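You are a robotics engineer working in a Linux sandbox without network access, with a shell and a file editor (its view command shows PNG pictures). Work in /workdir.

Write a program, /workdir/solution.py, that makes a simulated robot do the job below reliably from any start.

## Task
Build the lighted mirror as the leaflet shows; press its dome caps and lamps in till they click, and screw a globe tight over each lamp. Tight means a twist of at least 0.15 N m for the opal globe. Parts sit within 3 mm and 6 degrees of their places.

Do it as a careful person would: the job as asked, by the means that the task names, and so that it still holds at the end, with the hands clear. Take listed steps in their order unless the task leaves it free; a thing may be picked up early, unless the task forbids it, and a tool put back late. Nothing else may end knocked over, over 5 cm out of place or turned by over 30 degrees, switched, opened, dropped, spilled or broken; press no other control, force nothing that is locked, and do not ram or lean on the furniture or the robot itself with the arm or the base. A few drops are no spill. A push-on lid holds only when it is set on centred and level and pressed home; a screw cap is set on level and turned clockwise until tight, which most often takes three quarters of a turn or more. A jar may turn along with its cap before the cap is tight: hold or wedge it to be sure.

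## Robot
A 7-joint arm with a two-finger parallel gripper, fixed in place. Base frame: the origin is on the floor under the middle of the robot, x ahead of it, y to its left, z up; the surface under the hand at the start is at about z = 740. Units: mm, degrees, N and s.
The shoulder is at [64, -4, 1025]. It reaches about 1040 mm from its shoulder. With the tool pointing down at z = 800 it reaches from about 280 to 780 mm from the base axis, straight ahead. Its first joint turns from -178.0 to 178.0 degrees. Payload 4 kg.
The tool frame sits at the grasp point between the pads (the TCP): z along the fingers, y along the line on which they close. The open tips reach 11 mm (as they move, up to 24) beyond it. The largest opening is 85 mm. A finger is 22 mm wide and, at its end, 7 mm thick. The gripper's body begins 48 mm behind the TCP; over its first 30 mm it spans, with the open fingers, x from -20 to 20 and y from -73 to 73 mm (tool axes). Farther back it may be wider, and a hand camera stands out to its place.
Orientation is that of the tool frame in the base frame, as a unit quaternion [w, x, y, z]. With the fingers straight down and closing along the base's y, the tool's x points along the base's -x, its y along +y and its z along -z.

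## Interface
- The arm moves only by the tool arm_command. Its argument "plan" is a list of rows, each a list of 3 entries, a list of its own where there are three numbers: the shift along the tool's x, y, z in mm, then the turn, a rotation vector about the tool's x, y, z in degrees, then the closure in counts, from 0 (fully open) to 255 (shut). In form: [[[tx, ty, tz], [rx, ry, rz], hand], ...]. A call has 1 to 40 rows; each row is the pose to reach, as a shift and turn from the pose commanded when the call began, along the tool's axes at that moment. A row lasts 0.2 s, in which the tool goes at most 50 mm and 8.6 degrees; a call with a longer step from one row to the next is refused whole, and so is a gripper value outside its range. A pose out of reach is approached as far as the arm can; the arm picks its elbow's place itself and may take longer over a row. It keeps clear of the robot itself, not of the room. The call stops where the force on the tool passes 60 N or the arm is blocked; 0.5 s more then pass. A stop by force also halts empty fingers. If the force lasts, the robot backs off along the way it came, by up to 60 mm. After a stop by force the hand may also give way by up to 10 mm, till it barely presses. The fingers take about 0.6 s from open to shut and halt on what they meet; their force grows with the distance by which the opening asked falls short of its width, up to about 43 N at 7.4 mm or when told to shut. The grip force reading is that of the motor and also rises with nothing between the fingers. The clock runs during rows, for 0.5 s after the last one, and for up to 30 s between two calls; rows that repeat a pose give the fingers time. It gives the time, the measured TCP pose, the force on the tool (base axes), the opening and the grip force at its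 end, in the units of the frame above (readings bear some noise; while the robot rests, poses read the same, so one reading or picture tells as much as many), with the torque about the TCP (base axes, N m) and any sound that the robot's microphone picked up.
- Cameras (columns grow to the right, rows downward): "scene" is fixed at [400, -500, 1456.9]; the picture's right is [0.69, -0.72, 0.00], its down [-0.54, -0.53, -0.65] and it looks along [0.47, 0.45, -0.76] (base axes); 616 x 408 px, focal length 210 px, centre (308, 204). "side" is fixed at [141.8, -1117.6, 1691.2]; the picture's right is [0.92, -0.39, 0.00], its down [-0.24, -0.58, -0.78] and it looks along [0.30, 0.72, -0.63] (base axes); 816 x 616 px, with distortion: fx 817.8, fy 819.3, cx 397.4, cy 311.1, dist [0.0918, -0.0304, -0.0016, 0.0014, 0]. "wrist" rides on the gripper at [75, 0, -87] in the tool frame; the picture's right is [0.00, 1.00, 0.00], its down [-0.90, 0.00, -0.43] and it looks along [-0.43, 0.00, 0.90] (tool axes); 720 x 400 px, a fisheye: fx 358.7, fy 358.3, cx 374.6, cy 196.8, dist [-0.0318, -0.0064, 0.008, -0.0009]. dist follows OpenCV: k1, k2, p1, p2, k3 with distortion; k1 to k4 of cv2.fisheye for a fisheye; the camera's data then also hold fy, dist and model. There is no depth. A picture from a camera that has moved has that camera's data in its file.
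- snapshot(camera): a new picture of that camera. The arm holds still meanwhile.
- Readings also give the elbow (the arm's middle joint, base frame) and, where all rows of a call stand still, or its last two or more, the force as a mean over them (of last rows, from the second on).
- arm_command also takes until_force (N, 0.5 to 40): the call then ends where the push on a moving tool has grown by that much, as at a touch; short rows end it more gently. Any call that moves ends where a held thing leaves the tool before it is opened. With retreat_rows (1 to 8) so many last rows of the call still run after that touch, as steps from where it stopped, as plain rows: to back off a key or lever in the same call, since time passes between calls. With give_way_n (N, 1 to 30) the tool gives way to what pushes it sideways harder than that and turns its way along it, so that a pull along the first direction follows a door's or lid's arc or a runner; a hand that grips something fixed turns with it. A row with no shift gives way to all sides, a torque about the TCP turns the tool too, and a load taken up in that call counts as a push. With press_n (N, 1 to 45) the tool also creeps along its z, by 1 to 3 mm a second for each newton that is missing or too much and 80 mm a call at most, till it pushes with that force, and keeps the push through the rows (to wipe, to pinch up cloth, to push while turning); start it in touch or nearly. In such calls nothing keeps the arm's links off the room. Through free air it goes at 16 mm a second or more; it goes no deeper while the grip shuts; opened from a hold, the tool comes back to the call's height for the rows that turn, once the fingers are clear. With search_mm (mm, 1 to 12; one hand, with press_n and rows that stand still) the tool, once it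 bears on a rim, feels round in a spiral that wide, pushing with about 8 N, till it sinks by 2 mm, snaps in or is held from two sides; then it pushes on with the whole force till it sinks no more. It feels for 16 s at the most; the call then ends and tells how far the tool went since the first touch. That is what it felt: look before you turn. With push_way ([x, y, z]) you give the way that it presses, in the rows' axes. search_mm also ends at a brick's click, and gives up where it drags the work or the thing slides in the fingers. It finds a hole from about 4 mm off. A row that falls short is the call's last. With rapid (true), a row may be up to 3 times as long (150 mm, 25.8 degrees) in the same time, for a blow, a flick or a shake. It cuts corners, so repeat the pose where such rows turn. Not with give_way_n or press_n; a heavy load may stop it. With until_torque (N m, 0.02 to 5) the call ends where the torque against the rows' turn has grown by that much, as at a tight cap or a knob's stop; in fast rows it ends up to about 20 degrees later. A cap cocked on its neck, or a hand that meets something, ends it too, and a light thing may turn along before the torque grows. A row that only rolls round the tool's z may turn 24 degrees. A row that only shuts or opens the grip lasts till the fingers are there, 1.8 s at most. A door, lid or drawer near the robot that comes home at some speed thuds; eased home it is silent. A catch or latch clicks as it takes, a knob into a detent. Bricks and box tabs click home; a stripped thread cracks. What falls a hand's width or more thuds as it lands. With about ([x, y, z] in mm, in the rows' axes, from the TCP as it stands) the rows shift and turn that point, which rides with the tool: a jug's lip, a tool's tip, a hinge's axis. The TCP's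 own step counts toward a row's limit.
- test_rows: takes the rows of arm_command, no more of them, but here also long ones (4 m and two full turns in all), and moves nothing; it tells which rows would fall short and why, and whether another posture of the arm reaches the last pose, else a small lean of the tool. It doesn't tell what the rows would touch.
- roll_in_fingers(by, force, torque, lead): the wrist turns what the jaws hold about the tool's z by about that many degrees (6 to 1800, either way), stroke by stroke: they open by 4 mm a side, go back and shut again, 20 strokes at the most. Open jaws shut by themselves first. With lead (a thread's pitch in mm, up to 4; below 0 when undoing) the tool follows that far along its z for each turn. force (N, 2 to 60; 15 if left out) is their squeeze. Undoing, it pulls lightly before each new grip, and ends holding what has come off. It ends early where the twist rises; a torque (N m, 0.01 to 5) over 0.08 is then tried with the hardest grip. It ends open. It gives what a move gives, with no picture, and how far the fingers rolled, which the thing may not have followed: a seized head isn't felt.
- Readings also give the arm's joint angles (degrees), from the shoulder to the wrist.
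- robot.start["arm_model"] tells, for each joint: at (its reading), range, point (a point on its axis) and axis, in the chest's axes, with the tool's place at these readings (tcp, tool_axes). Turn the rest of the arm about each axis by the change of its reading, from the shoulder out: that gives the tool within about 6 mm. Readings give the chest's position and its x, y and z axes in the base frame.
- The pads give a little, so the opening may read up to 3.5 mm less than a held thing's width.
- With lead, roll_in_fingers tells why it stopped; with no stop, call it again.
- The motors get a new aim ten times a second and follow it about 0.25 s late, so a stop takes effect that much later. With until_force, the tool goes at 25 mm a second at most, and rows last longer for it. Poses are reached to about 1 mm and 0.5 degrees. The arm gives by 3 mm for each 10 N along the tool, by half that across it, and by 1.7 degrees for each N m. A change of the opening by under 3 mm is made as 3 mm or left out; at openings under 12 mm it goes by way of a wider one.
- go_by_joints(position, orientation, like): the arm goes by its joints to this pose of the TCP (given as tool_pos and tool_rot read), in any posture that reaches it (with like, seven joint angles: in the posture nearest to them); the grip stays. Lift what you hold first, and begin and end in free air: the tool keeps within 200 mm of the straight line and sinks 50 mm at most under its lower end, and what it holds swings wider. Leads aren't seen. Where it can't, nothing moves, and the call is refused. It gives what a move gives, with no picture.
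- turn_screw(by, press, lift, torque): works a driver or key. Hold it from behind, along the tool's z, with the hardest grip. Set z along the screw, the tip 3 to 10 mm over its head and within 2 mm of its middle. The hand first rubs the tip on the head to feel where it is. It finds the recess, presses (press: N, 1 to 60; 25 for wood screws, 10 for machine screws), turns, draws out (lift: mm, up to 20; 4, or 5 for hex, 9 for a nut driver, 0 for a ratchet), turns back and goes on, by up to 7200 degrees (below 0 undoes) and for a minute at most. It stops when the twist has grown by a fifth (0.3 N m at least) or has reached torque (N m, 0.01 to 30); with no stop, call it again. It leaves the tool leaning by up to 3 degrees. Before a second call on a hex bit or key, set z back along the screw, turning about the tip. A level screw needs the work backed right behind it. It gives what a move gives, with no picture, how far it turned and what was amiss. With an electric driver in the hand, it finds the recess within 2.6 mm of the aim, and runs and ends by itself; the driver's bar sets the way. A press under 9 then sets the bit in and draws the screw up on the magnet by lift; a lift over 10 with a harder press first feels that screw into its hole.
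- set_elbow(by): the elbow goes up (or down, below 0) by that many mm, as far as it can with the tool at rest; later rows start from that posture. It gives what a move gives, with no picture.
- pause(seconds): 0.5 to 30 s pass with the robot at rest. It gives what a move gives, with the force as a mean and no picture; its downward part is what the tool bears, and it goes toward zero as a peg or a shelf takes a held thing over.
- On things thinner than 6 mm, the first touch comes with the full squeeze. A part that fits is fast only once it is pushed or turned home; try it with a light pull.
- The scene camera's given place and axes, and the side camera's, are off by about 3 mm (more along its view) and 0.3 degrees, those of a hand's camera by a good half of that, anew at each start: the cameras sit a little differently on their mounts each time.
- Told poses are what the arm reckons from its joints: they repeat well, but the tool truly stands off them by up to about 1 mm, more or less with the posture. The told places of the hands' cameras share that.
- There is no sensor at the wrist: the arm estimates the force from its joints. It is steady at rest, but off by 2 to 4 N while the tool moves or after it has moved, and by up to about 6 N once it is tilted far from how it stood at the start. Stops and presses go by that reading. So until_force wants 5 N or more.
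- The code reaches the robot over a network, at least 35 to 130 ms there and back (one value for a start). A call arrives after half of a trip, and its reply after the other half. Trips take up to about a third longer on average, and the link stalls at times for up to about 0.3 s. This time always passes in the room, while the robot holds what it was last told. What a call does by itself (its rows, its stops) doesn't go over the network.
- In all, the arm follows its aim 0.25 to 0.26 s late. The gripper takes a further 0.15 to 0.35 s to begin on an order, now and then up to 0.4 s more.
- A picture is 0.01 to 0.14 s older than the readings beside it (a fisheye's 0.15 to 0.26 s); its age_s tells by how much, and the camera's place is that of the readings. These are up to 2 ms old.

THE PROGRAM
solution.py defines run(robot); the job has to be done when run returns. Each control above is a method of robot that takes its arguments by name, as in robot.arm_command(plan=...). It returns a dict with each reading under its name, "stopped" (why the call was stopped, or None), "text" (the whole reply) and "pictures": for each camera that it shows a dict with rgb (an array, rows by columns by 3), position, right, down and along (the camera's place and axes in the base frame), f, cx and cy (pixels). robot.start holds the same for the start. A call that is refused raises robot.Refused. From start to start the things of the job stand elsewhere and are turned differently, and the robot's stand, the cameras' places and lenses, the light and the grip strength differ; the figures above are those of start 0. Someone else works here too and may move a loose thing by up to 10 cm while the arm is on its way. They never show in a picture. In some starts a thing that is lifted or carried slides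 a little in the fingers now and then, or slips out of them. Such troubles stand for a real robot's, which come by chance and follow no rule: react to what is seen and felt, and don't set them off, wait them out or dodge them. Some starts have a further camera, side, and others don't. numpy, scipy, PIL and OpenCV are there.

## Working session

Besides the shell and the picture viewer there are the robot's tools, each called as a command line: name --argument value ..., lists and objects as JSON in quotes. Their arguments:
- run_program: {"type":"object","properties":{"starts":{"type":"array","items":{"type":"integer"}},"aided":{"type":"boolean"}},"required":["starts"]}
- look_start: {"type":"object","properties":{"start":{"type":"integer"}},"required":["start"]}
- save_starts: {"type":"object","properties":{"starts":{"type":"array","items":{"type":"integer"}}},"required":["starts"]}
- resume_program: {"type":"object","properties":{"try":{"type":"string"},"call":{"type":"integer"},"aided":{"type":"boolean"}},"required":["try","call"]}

Start 0 reads:
time: 0.0
tool_pos: [301.9, 318.5, 1083.1]
tool_rot: [0.0, 0.0, 1.0, -0.001]
force: [0.0, 0.0, 0.0]
wrist_torque: [0.0, 0.0, 0.0]
width: 85.1
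gripper_force: 0.1
joint angles: [48.8, 12.4, -5.0, 85.6, 1.1, 82.1, 126.3]
elbow: [123.1, 64.1, 1436.0]
chest position: [-0.2, 0.0, 1024.8]
chest axes: [[1.0, 0.0, 0.0], [0.0, 1.0, 0.0], [0.0, 0.0, 1.0]]
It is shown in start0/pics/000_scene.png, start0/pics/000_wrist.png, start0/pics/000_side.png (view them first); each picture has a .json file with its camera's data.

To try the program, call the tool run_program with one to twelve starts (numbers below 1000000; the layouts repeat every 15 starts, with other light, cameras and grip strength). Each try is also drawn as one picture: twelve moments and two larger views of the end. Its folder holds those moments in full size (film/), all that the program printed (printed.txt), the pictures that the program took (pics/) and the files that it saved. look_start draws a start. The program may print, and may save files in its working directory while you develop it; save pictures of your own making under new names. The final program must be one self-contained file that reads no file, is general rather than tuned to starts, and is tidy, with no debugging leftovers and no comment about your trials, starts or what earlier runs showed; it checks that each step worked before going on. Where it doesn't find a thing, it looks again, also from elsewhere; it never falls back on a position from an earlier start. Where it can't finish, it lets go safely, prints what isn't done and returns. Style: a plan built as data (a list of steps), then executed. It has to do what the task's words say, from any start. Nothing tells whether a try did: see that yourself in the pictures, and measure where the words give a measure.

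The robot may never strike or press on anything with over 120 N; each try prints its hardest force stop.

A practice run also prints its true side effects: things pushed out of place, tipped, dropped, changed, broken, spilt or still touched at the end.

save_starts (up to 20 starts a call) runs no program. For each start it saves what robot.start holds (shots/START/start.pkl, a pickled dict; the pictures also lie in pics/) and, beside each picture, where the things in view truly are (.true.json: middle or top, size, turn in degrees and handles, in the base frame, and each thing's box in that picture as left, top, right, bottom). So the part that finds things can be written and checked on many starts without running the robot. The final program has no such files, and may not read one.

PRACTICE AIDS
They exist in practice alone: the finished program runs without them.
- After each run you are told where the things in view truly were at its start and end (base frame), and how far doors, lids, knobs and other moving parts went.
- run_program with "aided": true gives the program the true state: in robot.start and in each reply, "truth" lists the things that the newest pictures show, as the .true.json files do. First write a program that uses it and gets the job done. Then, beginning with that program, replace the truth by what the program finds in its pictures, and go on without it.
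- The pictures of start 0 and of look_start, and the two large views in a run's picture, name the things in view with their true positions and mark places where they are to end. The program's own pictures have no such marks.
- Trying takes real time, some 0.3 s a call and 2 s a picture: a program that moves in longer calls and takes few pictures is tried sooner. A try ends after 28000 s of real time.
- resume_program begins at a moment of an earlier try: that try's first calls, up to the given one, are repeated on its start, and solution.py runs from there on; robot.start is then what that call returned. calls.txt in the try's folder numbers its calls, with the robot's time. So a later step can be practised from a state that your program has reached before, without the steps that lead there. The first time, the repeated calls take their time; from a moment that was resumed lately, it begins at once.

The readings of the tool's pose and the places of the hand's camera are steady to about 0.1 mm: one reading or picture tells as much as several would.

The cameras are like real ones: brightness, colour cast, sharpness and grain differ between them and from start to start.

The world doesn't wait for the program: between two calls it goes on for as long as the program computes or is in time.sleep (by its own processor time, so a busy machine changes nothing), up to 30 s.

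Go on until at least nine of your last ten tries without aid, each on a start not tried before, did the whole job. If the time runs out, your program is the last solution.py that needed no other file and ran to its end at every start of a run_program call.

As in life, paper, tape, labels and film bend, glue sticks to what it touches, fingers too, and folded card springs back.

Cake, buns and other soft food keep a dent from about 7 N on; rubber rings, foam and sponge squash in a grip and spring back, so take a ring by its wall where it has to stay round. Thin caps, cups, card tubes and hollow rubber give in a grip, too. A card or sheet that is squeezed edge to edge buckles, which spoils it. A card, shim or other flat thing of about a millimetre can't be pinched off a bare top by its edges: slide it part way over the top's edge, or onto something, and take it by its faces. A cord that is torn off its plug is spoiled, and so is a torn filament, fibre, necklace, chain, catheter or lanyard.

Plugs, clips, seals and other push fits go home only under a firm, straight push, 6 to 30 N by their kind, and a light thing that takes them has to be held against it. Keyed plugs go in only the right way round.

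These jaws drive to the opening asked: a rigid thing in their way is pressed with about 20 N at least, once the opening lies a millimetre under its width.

```bash
cd /workdir; ls -laR . | head -50; cat start0/pics/*.json; nproc; free -g; python3 -V; pip list 2>/dev/null | head -60
```

```text
.:
total 16
drwxr-xr-x  4 agent agent 4096 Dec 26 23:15 .
drwxr-xr-x 22 root  root  4096 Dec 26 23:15 ..
drwxr-xr-x  2 agent agent 4096 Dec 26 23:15 pics
drwxr-xr-x  3 agent agent 4096 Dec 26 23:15 start0

./pics:
total 8
drwxr-xr-x 2 agent agent 4096 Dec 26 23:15 .
drwxr-xr-x 4 agent agent 4096 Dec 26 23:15 ..

./start0:
total 12
drwxr-xr-x 3 agent agent 4096 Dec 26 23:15 .
drwxr-xr-x 4 agent agent 4096 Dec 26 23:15 ..
drwxr-xr-x 2 agent agent 4096 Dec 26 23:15 pics

./start0/pics:
total 1528
drwxr-xr-x 2 agent agent   4096 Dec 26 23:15 .
drwxr-xr-x 3 agent agent   4096 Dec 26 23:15 ..
-rw-r--r-- 1 agent agent    197 Jan  1  1970 000_scene.json
-rw-r--r-- 1 agent agent 382219 Jan  1  1970 000_scene.png
-rw-r--r-- 1 agent agent    276 Jan  1  1970 000_side.json
-rw-r--r-- 1 agent agent 715815 Jan  1  1970 000_side.png
-rw-r--r-- 1 agent agent    272 Jan  1  1970 000_wrist.json
-rw-r--r-- 1 agent agent 439509 Jan  1  1970 000_wrist.png
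{"position": [400.0, -500.0, 1456.9], "right": [0.6943, -0.7197, 0.0], "down": [-0.5449, -0.5256, -0.6533], "along": [0.4702, 0.4536, -0.7571], "f": 210.0, "cx": 308.0, "cy": 204.0, "age_s": 0.046}{"position": [141.8, -1117.6, 1691.2], "right": [0.9204, -0.391, 0.0], "down": [-0.2449, -0.5764, -0.7796], "along": [0.3048, 0.7176, -0.6263], "f": 817.8, "cx": 397.4, "cy": 311.1, "fy": 819.3, "dist": [0.0918, -0.0304, -0.0016, 0.0014, 0], "model": "radial", "age_s": 0.039}{"position": [226.4, 317.9, 1170.7], "right": [-0.0001, 1.0, -0.0015], "down": [0.9021, 0.0007, 0.4317], "along": [0.4317, -0.0013, -0.9021], "f": 358.7, "cx": 374.6, "cy": 196.8, "fy": 358.3, "dist": [-0.0318, -0.0064, 0.008, -0.0009], "model": "fisheye", "age_s": 0.243}2
               total        used        free      shared  buff/cache   available
Mem:               3           0           3           0           0           3
Swap:              0           0           0
Python 3.13.15
```

View /workdir/start0/pics/000_scene.png

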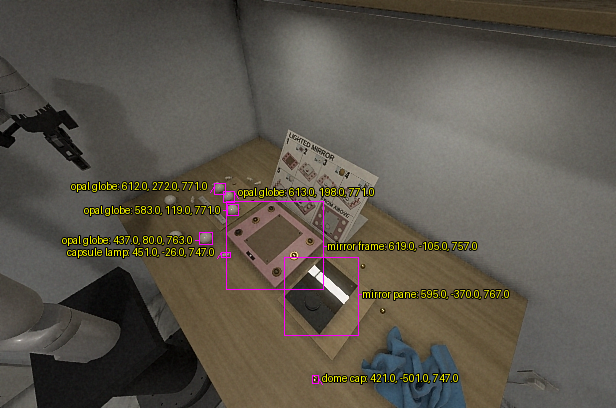

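View /workdir/start0/pics/000_wrist.png

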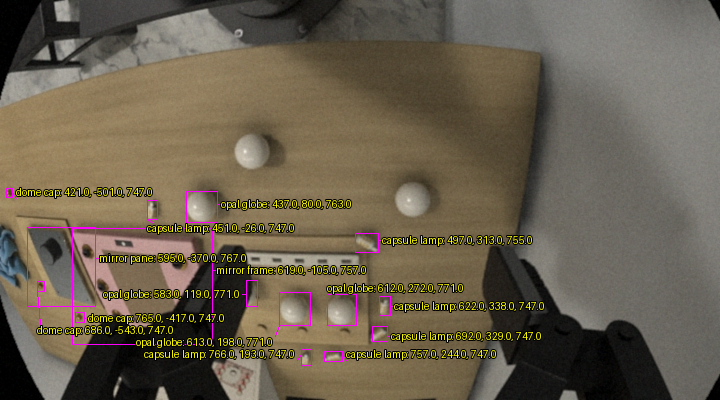

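View /workdir/start0/pics/000_side.png

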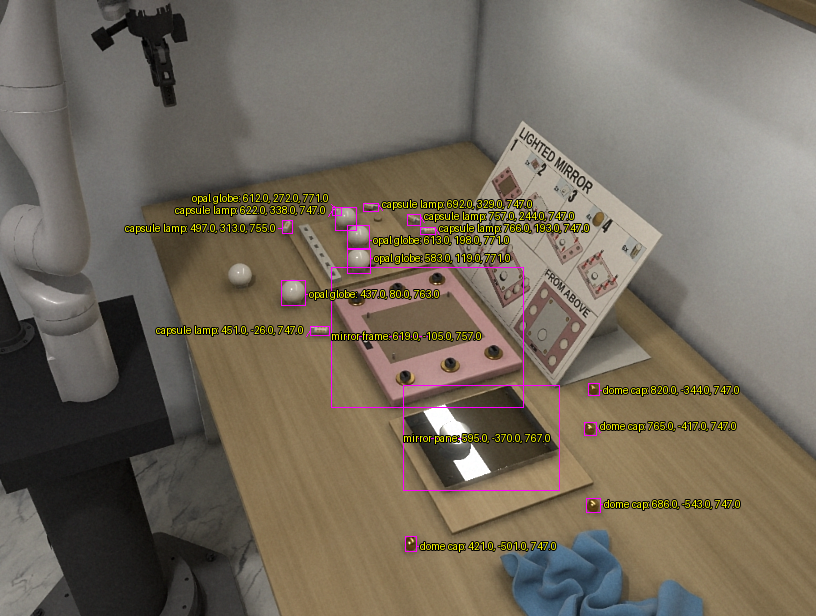

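save_starts --starts '[0,1,2,3,4,5,6,7,8,9,10,11,12,13,14]'

```text
shots/0: start.pkl, pics/000_scene.true.json, pics/000_wrist.true.json, pics/000_side.true.json
shots/1: start.pkl, pics/000_scene.true.json, pics/000_wrist.true.json, pics/000_side.true.json
shots/2: start.pkl, pics/000_scene.true.json, pics/000_wrist.true.json, pics/000_side.true.json
shots/3: start.pkl, pics/000_scene.true.json, pics/000_wrist.true.json, pics/000_side.true.json
shots/4: start.pkl, pics/000_scene.true.json, pics/000_wrist.true.json, pics/000_side.true.json
shots/5: start.pkl, pics/000_scene.true.json, pics/000_wrist.true.json, pics/000_side.true.json
shots/6: start.pkl, pics/000_scene.true.json, pics/000_wrist.true.json, pics/000_side.true.json
shots/7: start.pkl, pics/000_scene.true.json, pics/000_wrist.true.json, pics/000_side.true.json
shots/8: start.pkl, pics/000_scene.true.json, pics/000_wrist.true.json, pics/000_side.true.json
shots/9: start.pkl, pics/000_scene.true.json, pics/000_wrist.true.json, pics/000_side.true.json
shots/10: start.pkl, pics/000_scene.true.json, pics/000_wrist.true.json, pics/000_side.true.json
shots/11: start.pkl, pics/000_scene.true.json, pics/000_wrist.true.json, pics/000_side.true.json
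shots/12: start.pkl, pics/000_scene.true.json, pics/000_wrist.true.json, pics/000_side.true.json
shots/13: start.pkl, pics/000_scene.true.json, pics/000_wrist.true.json, pics/000_side.true.json
shots/14: start.pkl, pics/000_scene.true.json, pics/000_wrist.true.json, pics/000_side.true.json
```

```bash
cd /workdir; ls -R shots | head -40; cat shots/0/pics/*.true.json; python3 -c "
import cv2, scipy, numpy, PIL; print(cv2.__version__, scipy.__version__, numpy.__version__, PIL.__version__)"; python3 -c "import matplotlib"; python3 -c "import sklearn"; python3 -c "import torch"; which gcc g++ cc
```

```text
shots:
0
1
10
11
12
13
14
2
3
4
5
6
7
8
9

shots/0:
pics
start.pkl

shots/0/pics:
000_scene.json
000_scene.png
000_scene.true.json
000_side.json
000_side.png
000_side.true.json
000_wrist.json
000_wrist.png
000_wrist.true.json

shots/1:
pics
start.pkl

shots/1/pics:
000_scene.json
000_scene.png
000_scene.true.json
{"time_s": 0.0, "things": [{"name": "mirror frame", "centre": [619.0, -105.0, 757.0], "size": [300.0, 240.0, 34.0], "yaw": -90.0, "tilt": 0, "foot_top_z": [740.0, 774.0], "box": [226, 201, 323, 289]}, {"name": "mirror pane", "centre": [595.0, -370.0, 767.0], "size": [150.0, 190.0, 22.0], "yaw": -90.0, "tilt": 0, "foot_top_z": [756.0, 778.0], "box": [284, 257, 358, 335]}, {"name": "dome cap", "centre": [686.0, -543.0, 747.0], "size": [16.0, 16.0, 14.0], "yaw": -87.0, "tilt": 0, "foot_top_z": [740.0, 754.0]}, {"name": "dome cap", "centre": [765.0, -417.0, 747.0], "size": [16.0, 16.0, 14.0], "yaw": 152.0, "tilt": 0, "foot_top_z": [740.0, 754.0]}, {"name": "dome cap", "centre": [421.0, -501.0, 747.0], "size": [16.0, 16.0, 14.0], "yaw": -66.0, "tilt": 0, "foot_top_z": [740.0, 754.0], "box": [312, 375, 318, 383]}, {"name": "dome cap", "centre": [820.0, -344.0, 747.0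], "size": [16.0, 16.0, 14.0], "yaw": -104.0, "tilt": 0, "foot_top_z": [740.0, 754.0]}, {"name": "capsule lamp", "centre": [766.0, 193.0, 747.0], "size": [14.0, 14.0, 32.0], "yaw": 166.0, "tilt": 90, "foot_top_z": [740.0, 754.0]}, {"name": "capsule lamp", "centre": [622.0, 338.0, 747.0], "size": [14.0, 14.0, 32.0], "yaw": 171.0, "tilt": 90, "foot_top_z": [740.0, 754.0]}, {"name": "capsule lamp", "centre": [692.0, 329.0, 747.0], "size": [14.0, 14.0, 32.0], "yaw": -45.0, "tilt": 90, "foot_top_z": [740.0, 754.0]}, {"name": "capsule lamp", "centre": [451.0, -26.0, 747.0], "size": [14.0, 14.0, 32.0], "yaw": 151.0, "tilt": 90, "foot_top_z": [740.0, 754.0], "box": [221, 252, 230, 257]}, {"name": "capsule lamp", "centre": [757.0, 244.0, 747.0], "size": [14.0, 14.0, 32.0], "yaw": -69.0, "tilt": 90, "foot_top_z": [740.0, 754.0]}, {"name": "capsule lamp", "centre": [497.0, 313.0, 755.0], "size": [14.0, 14.0, 32.0], "yaw": -33.0, "tilt": 90, "foot_top_z": [747.0, 763.0]}, {"name": "opal globe", "centre": [612.0, 272.0, 771.0], "size": [43.0, 43.0, 46.0], "yaw": -90.0, "tilt": 0, "foot_top_z": [748.0, 793.0], "box": [214, 183, 225, 194]}, {"name": "opal globe", "centre": [613.0, 198.0, 771.0], "size": [43.0, 43.0, 46.0], "yaw": -90.0, "tilt": 0, "foot_top_z": [748.0, 793.0], "box": [223, 191, 234, 202]}, {"name": "opal globe", "centre": [437.0, 80.0, 763.0], "size": [43.0, 43.0, 46.0], "yaw": 170.0, "tilt": 0, "foot_top_z": [740.0, 785.0], "box": [199, 232, 212, 244]}, {"name": "opal globe", "centre": [583.0, 119.0, 771.0], "size": [43.0, 43.0, 46.0], "yaw": -146.0, "tilt": 0, "foot_top_z": [748.0, 793.0], "box": [227, 204, 238, 215]}]}{"time_s": 0.0, "things": [{"name": "mirror frame", "centre": [619.0, -105.0, 757.0], "size": [300.0, 240.0, 34.0], "yaw": -90.0, "tilt": 0, "foot_top_z":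 [740.0, 774.0], "box": [331, 267, 523, 407]}, {"name": "mirror pane", "centre": [595.0, -370.0, 767.0], "size": [150.0, 190.0, 22.0], "yaw": -90.0, "tilt": 0, "foot_top_z": [756.0, 778.0], "box": [403, 385, 559, 490]}, {"name": "dome cap", "centre": [686.0, -543.0, 747.0], "size": [16.0, 16.0, 14.0], "yaw": -87.0, "tilt": 0, "foot_top_z": [740.0, 754.0], "box": [586, 498, 600, 512]}, {"name": "dome cap", "centre": [765.0, -417.0, 747.0], "size": [16.0, 16.0, 14.0], "yaw": 152.0, "tilt": 0, "foot_top_z": [740.0, 754.0], "box": [584, 422, 596, 435]}, {"name": "dome cap", "centre": [421.0, -501.0, 747.0], "size": [16.0, 16.0, 14.0], "yaw": -66.0, "tilt": 0, "foot_top_z": [740.0, 754.0], "box": [405, 536, 416, 551]}, {"name": "dome cap", "centre": [820.0, -344.0, 747.0], "size": [16.0, 16.0, 14.0], "yaw": -104.0, "tilt": 0, "foot_top_z": [740.0, 754.0], "box": [588, 383, 599, 395]}, {"name": "capsule lamp", "centre": [766.0, 193.0, 747.0], "size": [14.0, 14.0, 32.0], "yaw": 166.0, "tilt": 90, "foot_top_z": [740.0, 754.0], "box": [420, 227, 435, 234]}, {"name": "capsule lamp", "centre": [622.0, 338.0, 747.0], "size": [14.0, 14.0, 32.0], "yaw": 171.0, "tilt": 90, "foot_top_z": [740.0, 754.0], "box": [332, 207, 341, 215]}, {"name": "capsule lamp", "centre": [692.0, 329.0, 747.0], "size": [14.0, 14.0, 32.0], "yaw": -45.0, "tilt": 90, "foot_top_z": [740.0, 754.0], "box": [363, 203, 378, 211]}, {"name": "capsule lamp", "centre": [451.0, -26.0, 747.0], "size": [14.0, 14.0, 32.0], "yaw": 151.0, "tilt": 90, "foot_top_z": [740.0, 754.0], "box": [310, 326, 329, 335]}, {"name": "capsule lamp", "centre": [757.0, 244.0, 747.0], "size": [14.0, 14.0, 32.0], "yaw": -69.0, "tilt": 90, "foot_top_z": [740.0, 754.0], "box": [407, 214, 420, 225]}, {"name": "capsule lamp", "centre": [497.0, 313.0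, 755.0], "size": [14.0, 14.0, 32.0], "yaw": -33.0, "tilt": 90, "foot_top_z": [747.0, 763.0], "box": [282, 220, 292, 233]}, {"name": "opal globe", "centre": [612.0, 272.0, 771.0], "size": [43.0, 43.0, 46.0], "yaw": -90.0, "tilt": 0, "foot_top_z": [748.0, 793.0], "box": [335, 207, 356, 230]}, {"name": "opal globe", "centre": [613.0, 198.0, 771.0], "size": [43.0, 43.0, 46.0], "yaw": -90.0, "tilt": 0, "foot_top_z": [748.0, 793.0], "box": [347, 225, 369, 249]}, {"name": "opal globe", "centre": [437.0, 80.0, 763.0], "size": [43.0, 43.0, 46.0], "yaw": 170.0, "tilt": 0, "foot_top_z": [740.0, 785.0], "box": [281, 280, 305, 305]}, {"name": "opal globe", "centre": [583.0, 119.0, 771.0], "size": [43.0, 43.0, 46.0], "yaw": -146.0, "tilt": 0, "foot_top_z": [748.0, 793.0], "box": [347, 248, 370, 273]}]}{"time_s": 0.0, "things": [{"name": "mirror frame", "centre": [619.0, -105.0, 757.0], "size": [300.0, 240.0, 34.0], "yaw": -90.0, "tilt": 0, "foot_top_z": [740.0, 774.0], "box": [72, 228, 212, 344]}, {"name": "mirror pane", "centre": [595.0, -370.0, 767.0], "size": [150.0, 190.0, 22.0], "yaw": -90.0, "tilt": 0, "foot_top_z": [756.0, 778.0], "box": [27, 227, 95, 306]}, {"name": "dome cap", "centre": [686.0, -543.0, 747.0], "size": [16.0, 16.0, 14.0], "yaw": -87.0, "tilt": 0, "foot_top_z": [740.0, 754.0], "box": [37, 281, 44, 291]}, {"name": "dome cap", "centre": [765.0, -417.0, 747.0], "size": [16.0, 16.0, 14.0], "yaw": 152.0, "tilt": 0, "foot_top_z": [740.0, 754.0], "box": [75, 312, 84, 322]}, {"name": "dome cap", "centre": [421.0, -501.0, 747.0], "size": [16.0, 16.0, 14.0], "yaw": -66.0, "tilt": 0, "foot_top_z": [740.0, 754.0], "box": [6, 188, 12, 197]}, {"name": "dome cap", "centre": [820.0, -344.0, 747.0], "size": [16.0, 16.0, 14.0], "yaw": -104.0, "tilt": 0, "foot_top_z": [740.0, 754.0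]}, {"name": "capsule lamp", "centre": [766.0, 193.0, 747.0], "size": [14.0, 14.0, 32.0], "yaw": 166.0, "tilt": 90, "foot_top_z": [740.0, 754.0], "box": [301, 349, 311, 365]}, {"name": "capsule lamp", "centre": [622.0, 338.0, 747.0], "size": [14.0, 14.0, 32.0], "yaw": 171.0, "tilt": 90, "foot_top_z": [740.0, 754.0], "box": [379, 296, 390, 315]}, {"name": "capsule lamp", "centre": [692.0, 329.0, 747.0], "size": [14.0, 14.0, 32.0], "yaw": -45.0, "tilt": 90, "foot_top_z": [740.0, 754.0], "box": [372, 326, 387, 341]}, {"name": "capsule lamp", "centre": [451.0, -26.0, 747.0], "size": [14.0, 14.0, 32.0], "yaw": 151.0, "tilt": 90, "foot_top_z": [740.0, 754.0], "box": [147, 200, 157, 219]}, {"name": "capsule lamp", "centre": [757.0, 244.0, 747.0], "size": [14.0, 14.0, 32.0], "yaw": -69.0, "tilt": 90, "foot_top_z": [740.0, 754.0], "box": [324, 351, 342, 361]}, {"name": "capsule lamp", "centre": [497.0, 313.0, 755.0], "size": [14.0, 14.0, 32.0], "yaw": -33.0, "tilt": 90, "foot_top_z": [747.0, 763.0], "box": [355, 233, 378, 252]}, {"name": "opal globe", "centre": [612.0, 272.0, 771.0], "size": [43.0, 43.0, 46.0], "yaw": -90.0, "tilt": 0, "foot_top_z": [748.0, 793.0], "box": [327, 294, 356, 325]}, {"name": "opal globe", "centre": [613.0, 198.0, 771.0], "size": [43.0, 43.0, 46.0], "yaw": -90.0, "tilt": 0, "foot_top_z": [748.0, 793.0], "box": [279, 292, 310, 325]}, {"name": "opal globe", "centre": [437.0, 80.0, 763.0], "size": [43.0, 43.0, 46.0], "yaw": 170.0, "tilt": 0, "foot_top_z": [740.0, 785.0], "box": [186, 191, 217, 222]}, {"name": "opal globe", "centre": [583.0, 119.0, 771.0], "size": [43.0, 43.0, 46.0], "yaw": -146.0, "tilt": 0, "foot_top_z": [748.0, 793.0], "box": [246, 280, 257, 306]}]}4.12.0 1.16.1 2.3.5 12.3.0Traceback (most recent call last):
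  File "<string>", line 1, in <module>
    import matplotlib
ModuleNotFoundError: No module named 'matplotlib'
Traceback (most recent call last):
  File "<string>", line 1, in <module>
    import sklearn
ModuleNotFoundError: No module named 'sklearn'
Traceback (most recent call last):
  File "<string>", line 1, in <module>
    import torch
ModuleNotFoundError: No module named 'torch'
which: no gcc in (/usr/local/sbin:/usr/local/bin:/usr/sbin:/usr/bin:/sbin:/bin)
which: no g++ in (/usr/local/sbin:/usr/local/bin:/usr/sbin:/usr/bin:/sbin:/bin)
which: no cc in (/usr/local/sbin:/usr/local/bin:/usr/sbin:/usr/bin:/sbin:/bin)
```

```bash
cd /workdir; mkdir -p v t; cat > t/a.py <<'E'
import pickle, json, cv2, numpy as np
s=pickle.load(open('shots/0/start.pkl','rb'))
for k,v in s.items():
    if k=='pictures': 
        for c,p in v.items(): print(c,{a:(b if a!='rgb' else b.shape) for a,b in p.items()})
    else: print(k,v)
for i in range(15):
    s=pickle.load(open(f'shots/{i}/start.pkl','rb'))
    print('==',i,s['tool_pos'],s['tool_rot'],list(s['pictures']), s.get('chest position'))
    seen={}
    for c in s['pictures']:
        for t in json.load(open(f'shots/{i}/pics/000_{c}.true.json'))['things']:
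            seen[(t['name'],tuple(t['centre']))]=t
    for k,t in sorted(seen.items()): print('  ',t['name'],t['centre'],t['size'],t['yaw'],t['tilt'])
im=cv2.imread('shots/0/pics/000_side.png')
cv2.imwrite('v/a.png',cv2.resize(im[100:420,420:680],None,fx=4,fy=4,interpolation=cv2.INTER_CUBIC))
E
python3 t/a.py
```

```text
stopped None
text time: 0.0
tool_pos: [301.9, 318.5, 1083.1]
tool_rot: [0.0, 0.0, 1.0, -0.001]
force: [0.0, 0.0, 0.0]
wrist_torque: [0.0, 0.0, 0.0]
width: 85.1
gripper_force: 0.1
joint angles: [48.8, 12.4, -5.0, 85.6, 1.1, 82.1, 126.3]
elbow: [123.1, 64.1, 1436.0]
chest position: [-0.2, 0.0, 1024.8]
chest axes: [[1.0, 0.0, 0.0], [0.0, 1.0, 0.0], [0.0, 0.0, 1.0]]
time 0.0
tool_pos [301.9, 318.5, 1083.1]
tool_rot [0.0, 0.0, 1.0, -0.001]
force [0.0, 0.0, 0.0]
wrist_torque [0.0, 0.0, 0.0]
width 85.1
gripper_force 0.1
joint angles [48.8, 12.4, -5.0, 85.6, 1.1, 82.1, 126.3]
elbow [123.1, 64.1, 1436.0]
chest position [-0.2, 0.0, 1024.8]
chest axes [[1.0, 0.0, 0.0], [0.0, 1.0, 0.0], [0.0, 0.0, 1.0]]
scene {'position': array([ 400. , -500. , 1456.9]), 'right': array([ 0.6943, -0.7197,  0.    ]), 'down': array([-0.5449, -0.5256, -0.6533]), 'along': array([ 0.4702,  0.4536, -0.7571]), 'f': 210.0, 'cx': 308.0, 'cy': 204.0, 'age_s': 0.046, 'rgb': (408, 616, 3)}
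wrist {'position': array([ 226.4,  317.9, 1170.7]), 'right': array([-1.0e-04,  1.0e+00, -1.5e-03]), 'down': array([9.021e-01, 7.000e-04, 4.317e-01]), 'along': array([ 0.4317, -0.0013, -0.9021]), 'f': 358.7, 'cx': 374.6, 'cy': 196.8, 'fy': 358.3, 'dist': array([-0.0318, -0.0064,  0.008 , -0.0009]), 'model': 'fisheye', 'age_s': 0.243, 'rgb': (400, 720, 3)}
side {'position': array([  141.8, -1117.6,  1691.2]), 'right': array([ 0.9204, -0.391 ,  0.    ]), 'down': array([-0.2449, -0.5764, -0.7796]), 'along': array([ 0.3048,  0.7176, -0.6263]), 'f': 817.8, 'cx': 397.4, 'cy': 311.1, 'fy': 819.3, 'dist': array([ 0.0918, -0.0304, -0.0016,  0.0014,  0.    ]), 'model': 'radial', 'age_s': 0.039, 'rgb': (616, 816, 3)}
arm_model {'at': [48.76, 12.37, -4.96, 85.63, 1.13, 82.1, 126.25], 'range': [[-175.0, 175.0], [-126.0, 126.0], [-175.0, 175.0], [2.0, 145.0], [-175.0, 175.0], [-117.0, 117.0], [-175.0, 175.0]], 'point': [[60.0, 0.0, -128.4], [64.0, -3.5, 0.0], [98.5, 26.1, 205.5], [123.1, 63.8, 411.1], [240.0, 234.1, 382.4], [301.9, 318.8, 367.7], [301.8, 318.7, 200.3]], 'axis': [[0.0, 0.0, 1.0], [-0.752, 0.6592, 0.0], [-0.1412, -0.1611, -0.9768], [-0.8048, 0.5932, 0.0185], [-0.5856, -0.7987, 0.1384], [-0.8066, 0.5911, -0.001], [-0.0003, 0.0014, 1.0]], 'slides': [False, False, False, False, False, False, False], 'tcp': [301.9, 318.5, 58.2], 'tool_axes': [[-1.0, -0.0003, -0.0003], [-0.0003, 1.0, -0.0014], [0.0003, -0.0014, -1.0]]}
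== 0 [301.9, 318.5, 1083.1] [0.0, 0.0, 1.0, -0.001] ['scene', 'wrist', 'side'] [-0.2, 0.0, 1024.8]
   capsule lamp [451.0, -26.0, 747.0] [14.0, 14.0, 32.0] 151.0 90
   capsule lamp [497.0, 313.0, 755.0] [14.0, 14.0, 32.0] -33.0 90
   capsule lamp [622.0, 338.0, 747.0] [14.0, 14.0, 32.0] 171.0 90
   capsule lamp [692.0, 329.0, 747.0] [14.0, 14.0, 32.0] -45.0 90
   capsule lamp [757.0, 244.0, 747.0] [14.0, 14.0, 32.0] -69.0 90
   capsule lamp [766.0, 193.0, 747.0] [14.0, 14.0, 32.0] 166.0 90
   dome cap [421.0, -501.0, 747.0] [16.0, 16.0, 14.0] -66.0 0
   dome cap [686.0, -543.0, 747.0] [16.0, 16.0, 14.0] -87.0 0
   dome cap [765.0, -417.0, 747.0] [16.0, 16.0, 14.0] 152.0 0
   dome cap [820.0, -344.0, 747.0] [16.0, 16.0, 14.0] -104.0 0
   mirror frame [619.0, -105.0, 757.0] [300.0, 240.0, 34.0] -90.0 0
   mirror pane [595.0, -370.0, 767.0] [150.0, 190.0, 22.0] -90.0 0
   opal globe [437.0, 80.0, 763.0] [43.0, 43.0, 46.0] 170.0 0
   opal globe [583.0, 119.0, 771.0] [43.0, 43.0, 46.0] -146.0 0
   opal globe [612.0, 272.0, 771.0] [43.0, 43.0, 46.0] -90.0 0
   opal globe [613.0, 198.0, 771.0] [43.0, 43.0, 46.0] -90.0 0
== 1 [459.3, -52.7, 1020.4] [0.001, 0.0, 1.0, 0.0] ['scene', 'wrist', 'side'] [0.1, -0.0, 1024.7]
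   capsule lamp [471.0, 192.0, 747.0] [14.0, 14.0, 32.0] 127.0 90
   capsule lamp [476.0, 285.0, 751.0] [14.0, 14.0, 32.0] -180.0 109
   capsule lamp [492.0, 322.0, 747.0] [14.0, 14.0, 32.0] -151.0 90
   capsule lamp [622.0, 333.0, 747.0] [14.0, 14.0, 32.0] -24.0 90
   capsule lamp [680.0, 217.0, 755.0] [14.0, 14.0, 32.0] -54.0 90
   capsule lamp [736.0, 104.0, 747.0] [14.0, 14.0, 32.0] -93.0 90
   dome cap [387.0, -255.0, 747.0] [16.0, 16.0, 14.0] 41.0 0
   dome cap [473.0, -544.0, 747.0] [16.0, 16.0, 14.0] -86.0 0
   dome cap [586.0, -556.0, 747.0] [16.0, 16.0, 14.0] -80.0 0
   dome cap [802.0, -364.0, 747.0] [16.0, 16.0, 14.0] -17.0 0
   mirror frame [596.0, -106.0, 757.0] [300.0, 240.0, 34.0] -90.0 0
   mirror pane [595.0, -370.0, 767.0] [150.0, 190.0, 22.0] -90.0 0
   opal globe [605.0, 190.0, 771.0] [43.0, 43.0, 46.0] -90.0 0
   opal globe [605.0, 264.0, 771.0] [43.0, 43.0, 46.0] -90.0 0
   opal globe [693.0, 92.0, 771.0] [43.0, 43.0, 46.0] 177.0 0
   opal globe [697.0, 303.0, 771.0] [43.0, 43.0, 46.0] -157.0 0
== 2 [473.0, -111.2, 1027.3] [0.0, 0.0, 1.0, 0.0] ['scene', 'wrist', 'side'] [0.0, -0.1, 1024.7]
   capsule lamp [429.0, 212.0, 747.0] [14.0, 14.0, 32.0] 36.0 90
   capsule lamp [440.0, 261.0, 747.0] [14.0, 14.0, 32.0] -161.0 90
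   capsule lamp [472.0, 305.0, 747.0] [14.0, 14.0, 32.0] 105.0 90
   capsule lamp [519.0, 165.0, 751.0] [14.0, 14.0, 32.0] -72.0 110
   capsule lamp [628.0, 452.0, 747.0] [14.0, 14.0, 32.0] 149.0 90
   capsule lamp [672.0, 327.0, 755.0] [14.0, 14.0, 32.0] -121.0 90
   dome cap [409.0, -197.0, 747.0] [16.0, 16.0, 14.0] -45.0 0
   dome cap [419.0, -257.0, 747.0] [16.0, 16.0, 14.0] 88.0 0
   dome cap [601.0, -480.0, 747.0] [16.0, 16.0, 14.0] -155.0 0
   dome cap [619.0, -394.0, 755.0] [16.0, 16.0, 14.0] 91.0 0
   mirror frame [600.0, -5.0, 757.0] [300.0, 240.0, 34.0] -90.0 0
   mirror pane [595.0, -270.0, 767.0] [150.0, 190.0, 22.0] -90.0 0
   opal globe [356.0, 277.0, 763.0] [43.0, 43.0, 46.0] 146.0 0
   opal globe [532.0, 472.0, 763.0] [43.0, 43.0, 46.0] 95.0 0
   opal globe [605.0, 290.0, 771.0] [43.0, 43.0, 46.0] -90.0 0
   opal globe [605.0, 364.0, 771.0] [43.0, 43.0, 46.0] -90.0 0
== 3 [459.4, -13.5, 1040.6] [0.001, -0.001, 1.0, 0.0] ['scene', 'wrist', 'side'] [0.1, 0.0, 1024.8]
   capsule lamp [474.0, 220.0, 747.0] [14.0, 14.0, 32.0] -115.0 90
   capsule lamp [500.0, 110.0, 747.0] [14.0, 14.0, 32.0] -141.0 90
   capsule lamp [510.0, 220.0, 747.0] [14.0, 14.0, 32.0] 106.0 90
   capsule lamp [547.0, 175.0, 755.0] [14.0, 14.0, 32.0] -79.0 90
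   capsule lamp [548.0, 291.0, 747.0] [14.0, 14.0, 32.0] -61.0 90
   capsule lamp [729.0, 188.0, 755.0] [14.0, 14.0, 32.0] -88.0 90
   dome cap [428.0, -295.0, 747.0] [16.0, 16.0, 14.0] 71.0 0
   dome cap [453.0, -560.0, 747.0] [16.0, 16.0, 14.0] 123.0 0
   dome cap [548.0, -607.0, 747.0] [16.0, 16.0, 14.0] 96.0 0
   dome cap [747.0, -525.0, 755.0] [16.0, 16.0, 14.0] -27.0 0
   mirror frame [649.0, -152.0, 757.0] [300.0, 240.0, 34.0] -85.0 0
   mirror pane [662.0, -421.0, 767.0] [150.0, 190.0, 22.0] -92.0 0
   opal globe [375.0, -10.0, 763.0] [43.0, 43.0, 46.0] -92.0 0
   opal globe [387.0, 82.0, 763.0] [43.0, 43.0, 46.0] 45.0 0
   opal globe [655.0, 140.0, 771.0] [43.0, 43.0, 46.0] -90.0 0
   opal globe [655.0, 214.0, 771.0] [43.0, 43.0, 46.0] -90.0 0
== 4 [478.8, -257.2, 1002.5] [0.0, 0.0, 1.0, 0.0] ['scene', 'wrist', 'side'] [-0.1, -0.1, 1024.9]
   capsule lamp [464.0, 6.0, 747.0] [14.0, 14.0, 32.0] -139.0 90
   capsule lamp [542.0, 4.0, 755.0] [14.0, 14.0, 32.0] 1.0 90
   capsule lamp [613.0, -8.0, 755.0] [14.0, 14.0, 32.0] -5.0 90
   capsule lamp [734.0, 111.0, 747.0] [14.0, 14.0, 32.0] 151.0 90
   capsule lamp [735.0, 65.0, 747.0] [14.0, 14.0, 32.0] 176.0 90
   capsule lamp [777.0, 27.0, 747.0] [14.0, 14.0, 32.0] 163.0 90
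   dome cap [410.0, -496.0, 747.0] [16.0, 16.0, 14.0] 13.0 0
   dome cap [452.0, -337.0, 747.0] [16.0, 16.0, 14.0] -54.0 0
   dome cap [706.0, -651.0, 747.0] [16.0, 16.0, 14.0] 74.0 0
   dome cap [823.0, -551.0, 747.0] [16.0, 16.0, 14.0] -97.0 0
   mirror frame [622.0, -196.0, 757.0] [300.0, 240.0, 34.0] -91.0 0
   mirror pane [595.0, -470.0, 767.0] [150.0, 190.0, 22.0] -90.0 0
   opal globe [368.0, 209.0, 763.0] [43.0, 43.0, 46.0] 131.0 0
   opal globe [605.0, 90.0, 771.0] [43.0, 43.0, 46.0] -90.0 0
   opal globe [605.0, 164.0, 771.0] [43.0, 43.0, 46.0] -90.0 0
   opal globe [796.0, 199.0, 763.0] [43.0, 43.0, 46.0] 132.0 0
== 5 [241.3, -386.6, 1054.5] [0.0, 0.0, 1.0, 0.0] ['scene', 'wrist', 'side'] [0.1, -0.0, 1024.9]
   capsule lamp [484.0, -274.0, 747.0] [14.0, 14.0, 32.0] -136.0 90
   capsule lamp [490.0, -179.0, 751.0] [14.0, 14.0, 32.0] 109.0 72
   capsule lamp [523.0, -138.0, 747.0] [14.0, 14.0, 32.0] 64.0 90
   capsule lamp [594.0, -53.0, 747.0] [14.0, 14.0, 32.0] 92.0 90
   capsule lamp [655.0, -330.0, 755.0] [14.0, 14.0, 32.0] -20.0 90
   capsule lamp [780.0, -312.0, 747.0] [14.0, 14.0, 32.0] 153.0 90
   dome cap [-19.0, -594.0, 747.0] [16.0, 16.0, 14.0] 109.0 0
   dome cap [67.0, -675.0, 747.0] [16.0, 16.0, 14.0] 2.0 0
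   dome cap [120.0, -495.0, 747.0] [16.0, 16.0, 14.0] 119.0 0
   dome cap [346.0, -757.0, 747.0] [16.0, 16.0, 14.0] 107.0 0
   mirror frame [433.0, -444.0, 757.0] [300.0, 240.0, 34.0] -134.0 0
   mirror pane [230.0, -612.0, 767.0] [150.0, 190.0, 22.0] -135.0 0
   opal globe [596.0, -299.0, 771.0] [43.0, 43.0, 46.0] -64.0 0
   opal globe [633.0, -223.0, 771.0] [43.0, 43.0, 46.0] -135.0 0
   opal globe [685.0, -170.0, 771.0] [43.0, 43.0, 46.0] -135.0 0
   opal globe [866.0, -118.0, 761.0] [43.0, 43.0, 46.0] -73.0 67
== 6 [351.0, -296.9, 1084.5] [0.0, 0.001, 1.0, 0.001] ['scene', 'wrist', 'side'] [-0.0, 0.1, 1024.8]
   capsule lamp [442.0, 284.0, 747.0] [14.0, 14.0, 32.0] -5.0 90
   capsule lamp [463.0, 155.0, 747.0] [14.0, 14.0, 32.0] -50.0 90
   capsule lamp [501.0, 302.0, 755.0] [14.0, 14.0, 32.0] 5.0 90
   capsule lamp [537.0, 389.0, 747.0] [14.0, 14.0, 32.0] 7.0 90
   capsule lamp [538.0, 115.0, 751.0] [14.0, 14.0, 32.0] -90.0 109
   capsule lamp [692.0, 373.0, 747.0] [14.0, 14.0, 32.0] -133.0 90
   dome cap [438.0, -353.0, 747.0] [16.0, 16.0, 14.0] 148.0 0
   dome cap [547.0, -490.0, 747.0] [16.0, 16.0, 14.0] 116.0 0
   dome cap [612.0, -423.0, 755.0] [16.0, 16.0, 14.0] -104.0 0
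   dome cap [711.0, -494.0, 747.0] [16.0, 16.0, 14.0] 74.0 0
   mirror frame [595.0, -60.0, 757.0] [300.0, 240.0, 34.0] -92.0 0
   mirror pane [595.0, -320.0, 767.0] [150.0, 190.0, 22.0] -90.0 0
   opal globe [375.0, 79.0, 763.0] [43.0, 43.0, 46.0] 59.0 0
   opal globe [595.0, 432.0, 763.0] [43.0, 43.0, 46.0] 101.0 0
   opal globe [605.0, 240.0, 771.0] [43.0, 43.0, 46.0] -90.0 0
   opal globe [605.0, 314.0, 771.0] [43.0, 43.0, 46.0] -90.0 0
== 7 [515.7, 171.8, 1000.9] [0.001, -0.001, 1.0, 0.0] ['scene', 'wrist', 'side'] [-0.1, -0.1, 1024.8]
   capsule lamp [443.0, 183.0, 747.0] [14.0, 14.0, 32.0] -129.0 90
   capsule lamp [501.0, 341.0, 747.0] [14.0, 14.0, 32.0] 46.0 90
   capsule lamp [653.0, 209.0, 755.0] [14.0, 14.0, 32.0] 22.0 90
   capsule lamp [691.0, 220.0, 755.0] [14.0, 14.0, 32.0] 180.0 90
   capsule lamp [755.0, 233.0, 747.0] [14.0, 14.0, 32.0] -97.0 90
   capsule lamp [756.0, 164.0, 747.0] [14.0, 14.0, 32.0] 151.0 90
   dome cap [443.0, -564.0, 747.0] [16.0, 16.0, 14.0] -26.0 0
   dome cap [467.0, -372.0, 747.0] [16.0, 16.0, 14.0] 13.0 180
   dome cap [612.0, -475.0, 755.0] [16.0, 16.0, 14.0] 128.0 0
   dome cap [738.0, -450.0, 747.0] [16.0, 16.0, 14.0] 159.0 0
   mirror frame [569.0, -104.0, 757.0] [300.0, 240.0, 34.0] -90.0 0
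   mirror pane [609.0, -372.0, 767.0] [150.0, 190.0, 22.0] -89.0 0
   opal globe [347.0, 156.0, 763.0] [43.0, 43.0, 46.0] 77.0 0
   opal globe [605.0, 190.0, 771.0] [43.0, 43.0, 46.0] -90.0 0
   opal globe [605.0, 264.0, 771.0] [43.0, 43.0, 46.0] -90.0 0
   opal globe [699.0, 296.0, 771.0] [43.0, 43.0, 46.0] -173.0 0
== 8 [265.2, 347.1, 1071.6] [0.0, 0.0, 1.0, 0.001] ['scene', 'wrist', 'side'] [-0.0, -0.0, 1024.6]
   capsule lamp [433.0, 453.0, 747.0] [14.0, 14.0, 32.0] 69.0 90
   capsule lamp [466.0, 287.0, 747.0] [14.0, 14.0, 32.0] 134.0 90
   capsule lamp [473.0, 240.0, 747.0] [14.0, 14.0, 32.0] 70.0 90
   capsule lamp [488.0, 386.0, 755.0] [14.0, 14.0, 32.0] -47.0 90
   capsule lamp [614.0, 524.0, 747.0] [14.0, 14.0, 32.0] -179.0 90
   capsule lamp [676.0, 237.0, 755.0] [14.0, 14.0, 32.0] 118.0 90
   dome cap [394.0, -395.0, 747.0] [16.0, 16.0, 14.0] -156.0 0
   dome cap [403.0, -234.0, 747.0] [16.0, 16.0, 14.0] 171.0 0
   dome cap [421.0, -118.0, 747.0] [16.0, 16.0, 14.0] 40.0 0
   dome cap [502.0, -352.0, 755.0] [16.0, 16.0, 14.0] 108.0 0
   mirror frame [600.0, 45.0, 757.0] [300.0, 240.0, 34.0] -90.0 0
   mirror pane [596.0, -224.0, 767.0] [150.0, 190.0, 22.0] -90.0 0
   opal globe [605.0, 340.0, 771.0] [43.0, 43.0, 46.0] -90.0 0
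   opal globe [605.0, 414.0, 771.0] [43.0, 43.0, 46.0] -90.0 0
   opal globe [708.0, 329.0, 771.0] [43.0, 43.0, 46.0] -7.0 0
   opal globe [774.0, 409.0, 763.0] [43.0, 43.0, 46.0] -136.0 0
== 9 [244.9, 342.1, 1067.0] [0.0, 0.0, 1.0, 0.0] ['scene', 'wrist', 'side'] [-0.0, 0.0, 1024.9]
   capsule lamp [455.0, 71.0, 747.0] [14.0, 14.0, 32.0] -100.0 90
   capsule lamp [461.0, 393.0, 747.0] [14.0, 14.0, 32.0] 95.0 90
   capsule lamp [507.0, 230.0, 755.0] [14.0, 14.0, 32.0] 73.0 90
   capsule lamp [547.0, 366.0, 755.0] [14.0, 14.0, 32.0] -89.0 90
   capsule lamp [588.0, 291.0, 755.0] [14.0, 14.0, 32.0] 104.0 90
   capsule lamp [777.0, 374.0, 747.0] [14.0, 14.0, 32.0] -85.0 90
   dome cap [391.0, -137.0, 747.0] [16.0, 16.0, 14.0] 170.0 0
   dome cap [412.0, -356.0, 747.0] [16.0, 16.0, 14.0] 97.0 0
   dome cap [423.0, -92.0, 747.0] [16.0, 16.0, 14.0] 117.0 0
   dome cap [470.0, -420.0, 747.0] [16.0, 16.0, 14.0] -106.0 0
   mirror frame [600.0, 45.0, 757.0] [300.0, 240.0, 34.0] -90.0 0
   mirror pane [607.0, -250.0, 767.0] [150.0, 190.0, 22.0] -90.0 0
   opal globe [332.0, 408.0, 763.0] [43.0, 43.0, 46.0] 55.0 0
   opal globe [605.0, 340.0, 771.0] [43.0, 43.0, 46.0] -90.0 0
   opal globe [605.0, 414.0, 771.0] [43.0, 43.0, 46.0] -90.0 0
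   opal globe [719.0, 513.0, 763.0] [43.0, 43.0, 46.0] 111.0 0
== 10 [427.8, 168.1, 1049.2] [0.0, 0.0, 1.0, 0.0] ['scene', 'wrist', 'side'] [0.1, 0.0, 1024.9]
   capsule lamp [445.0, 395.0, 747.0] [14.0, 14.0, 32.0] 45.0 90
   capsule lamp [457.0, 368.0, 747.0] [14.0, 14.0, 32.0] -22.0 90
   capsule lamp [458.0, 58.0, 747.0] [14.0, 14.0, 32.0] 83.0 90
   capsule lamp [463.0, 289.0, 747.0] [14.0, 14.0, 32.0] 97.0 90
   capsule lamp [553.0, 279.0, 755.0] [14.0, 14.0, 32.0] -22.0 90
   capsule lamp [588.0, 267.0, 755.0] [14.0, 14.0, 32.0] -93.0 90
   dome cap [426.0, -143.0, 747.0] [16.0, 16.0, 14.0] -32.0 0
   dome cap [450.0, -472.0, 747.0] [16.0, 16.0, 14.0] 51.0 0
   dome cap [458.0, -423.0, 747.0] [16.0, 16.0, 14.0] -159.0 0
   dome cap [806.0, -308.0, 747.0] [16.0, 16.0, 14.0] -100.0 0
   mirror frame [600.0, -5.0, 757.0] [300.0, 240.0, 34.0] -90.0 0
   mirror pane [595.0, -270.0, 767.0] [150.0, 190.0, 22.0] -90.0 0
   opal globe [605.0, 290.0, 771.0] [43.0, 43.0, 46.0] -90.0 0
   opal globe [605.0, 364.0, 771.0] [43.0, 43.0, 46.0] -90.0 0
   opal globe [837.0, 362.0, 763.0] [43.0, 43.0, 46.0] -116.0 0
   opal globe [870.0, 221.0, 763.0] [43.0, 43.0, 46.0] 142.0 0
== 11 [501.6, -209.3, 1000.2] [0.0, 0.0, 1.0, 0.0] ['scene', 'wrist', 'side'] [0.1, -0.1, 1024.8]
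   capsule lamp [460.0, 393.0, 747.0] [14.0, 14.0, 32.0] 66.0 90
   capsule lamp [477.0, 466.0, 747.0] [14.0, 14.0, 32.0] 119.0 90
   capsule lamp [586.0, 290.0, 755.0] [14.0, 14.0, 32.0] 88.0 90
   capsule lamp [597.0, 229.0, 755.0] [14.0, 14.0, 32.0] -142.0 90
   capsule lamp [656.0, 228.0, 755.0] [14.0, 14.0, 32.0] 47.0 90
   capsule lamp [725.0, 232.0, 747.0] [14.0, 14.0, 32.0] -9.0 90
   dome cap [405.0, -160.0, 747.0] [16.0, 16.0, 14.0] -139.0 0
   dome cap [578.0, -395.0, 747.0] [16.0, 16.0, 14.0] -145.0 0
   dome cap [727.0, -137.0, 747.0] [16.0, 16.0, 14.0] -135.0 0
   dome cap [821.0, -280.0, 747.0] [16.0, 16.0, 14.0] -57.0 0
   mirror frame [569.0, 41.0, 757.0] [300.0, 240.0, 34.0] -88.0 0
   mirror pane [595.0, -220.0, 767.0] [150.0, 190.0, 22.0] -90.0 0
   opal globe [531.0, 521.0, 763.0] [43.0, 43.0, 46.0] -108.0 0
   opal globe [605.0, 340.0, 771.0] [43.0, 43.0, 46.0] -90.0 0
   opal globe [605.0, 414.0, 771.0] [43.0, 43.0, 46.0] -90.0 0
   opal globe [844.0, 328.0, 763.0] [43.0, 43.0, 46.0] -154.0 0
== 12 [316.9, 339.5, 1074.6] [0.0, 0.0, 1.0, 0.0] ['scene', 'wrist', 'side'] [-0.2, -0.0, 1024.7]
   capsule lamp [447.0, 305.0, 747.0] [14.0, 14.0, 32.0] 92.0 90
   capsule lamp [453.0, 122.0, 747.0] [14.0, 14.0, 32.0] 126.0 90
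   capsule lamp [456.0, 410.0, 747.0] [14.0, 14.0, 32.0] -134.0 90
   capsule lamp [498.0, 299.0, 755.0] [14.0, 14.0, 32.0] 61.0 90
   capsule lamp [690.0, 430.0, 755.0] [14.0, 14.0, 32.0] -63.0 90
   capsule lamp [739.0, 328.0, 747.0] [14.0, 14.0, 32.0] 69.0 90
   dome cap [421.0, -209.0, 747.0] [16.0, 16.0, 14.0] 144.0 0
   dome cap [503.0, -448.0, 747.0] [16.0, 16.0, 14.0] 33.0 0
   dome cap [644.0, -419.0, 747.0] [16.0, 16.0, 14.0] 21.0 0
   dome cap [674.0, -381.0, 747.0] [16.0, 16.0, 14.0] 42.0 0
   mirror frame [600.0, 45.0, 757.0] [300.0, 240.0, 34.0] -90.0 0
   mirror pane [595.0, -220.0, 767.0] [150.0, 190.0, 22.0] -90.0 0
   opal globe [362.0, 190.0, 763.0] [43.0, 43.0, 46.0] -163.0 0
   opal globe [600.0, 240.0, 771.0] [43.0, 43.0, 46.0] 52.0 0
   opal globe [605.0, 340.0, 771.0] [43.0, 43.0, 46.0] -90.0 0
   opal globe [605.0, 414.0, 771.0] [43.0, 43.0, 46.0] -90.0 0
== 13 [424.7, 175.3, 1062.0] [0.0, -0.001, 1.0, 0.0] ['scene', 'wrist', 'side'] [0.0, 0.0, 1024.7]
   capsule lamp [458.0, 175.0, 747.0] [14.0, 14.0, 32.0] -95.0 90
   capsule lamp [496.0, 173.0, 755.0] [14.0, 14.0, 32.0] 16.0 90
   capsule lamp [673.0, 46.0, 747.0] [14.0, 14.0, 32.0] 98.0 90
   capsule lamp [676.0, 288.0, 755.0] [14.0, 14.0, 32.0] -137.0 90
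   capsule lamp [765.0, 294.0, 747.0] [14.0, 14.0, 32.0] -153.0 90
   capsule lamp [836.0, 170.0, 747.0] [14.0, 14.0, 32.0] -24.0 90
   dome cap [372.0, -413.0, 747.0] [16.0, 16.0, 14.0] 22.0 0
   dome cap [458.0, -411.0, 747.0] [16.0, 16.0, 14.0] 0.0 0
   dome cap [494.0, -485.0, 755.0] [16.0, 16.0, 14.0] 56.0 0
   dome cap [634.0, -501.0, 755.0] [16.0, 16.0, 14.0] -6.0 0
   mirror frame [564.0, -111.0, 757.0] [300.0, 240.0, 34.0] -91.0 0
   mirror pane [601.0, -380.0, 767.0] [150.0, 190.0, 22.0] -90.0 0
   opal globe [585.0, 355.0, 763.0] [43.0, 43.0, 46.0] -78.0 0
   opal globe [605.0, 190.0, 771.0] [43.0, 43.0, 46.0] -90.0 0
   opal globe [605.0, 264.0, 771.0] [43.0, 43.0, 46.0] -90.0 0
   opal globe [682.0, 141.0, 771.0] [43.0, 43.0, 46.0] -81.0 0
== 14 [476.2, 262.1, 1011.5] [0.0, 0.0, 1.0, 0.0] ['scene', 'wrist', 'side'] [0.3, 0.1, 1024.8]
   capsule lamp [454.0, 335.0, 747.0] [14.0, 14.0, 32.0] -166.0 90
   capsule lamp [492.0, 323.0, 747.0] [14.0, 14.0, 32.0] 100.0 90
   capsule lamp [553.0, 345.0, 747.0] [14.0, 14.0, 32.0] 119.0 90
   capsule lamp [609.0, 367.0, 747.0] [14.0, 14.0, 32.0] 47.0 90
   capsule lamp [611.0, 318.0, 747.0] [14.0, 14.0, 32.0] -163.0 90
   capsule lamp [662.0, 244.0, 755.0] [14.0, 14.0, 32.0] 33.0 90
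   dome cap [307.0, -416.0, 747.0] [16.0, 16.0, 14.0] -89.0 0
   dome cap [403.0, -548.0, 747.0] [16.0, 16.0, 14.0] -164.0 0
   dome cap [533.0, -507.0, 755.0] [16.0, 16.0, 14.0] 15.0 0
   dome cap [851.0, -434.0, 747.0] [16.0, 16.0, 14.0] -13.0 0
   mirror frame [597.0, -103.0, 757.0] [300.0, 240.0, 34.0] -93.0 0
   mirror pane [595.0, -370.0, 767.0] [150.0, 190.0, 22.0] -90.0 0
   opal globe [605.0, 190.0, 771.0] [43.0, 43.0, 46.0] -90.0 0
   opal globe [605.0, 264.0, 771.0] [43.0, 43.0, 46.0] -90.0 0
   opal globe [838.0, 99.0, 761.0] [43.0, 43.0, 46.0] 27.0 67
   opal globe [849.0, 165.0, 763.0] [43.0, 43.0, 46.0] -30.0 0
```

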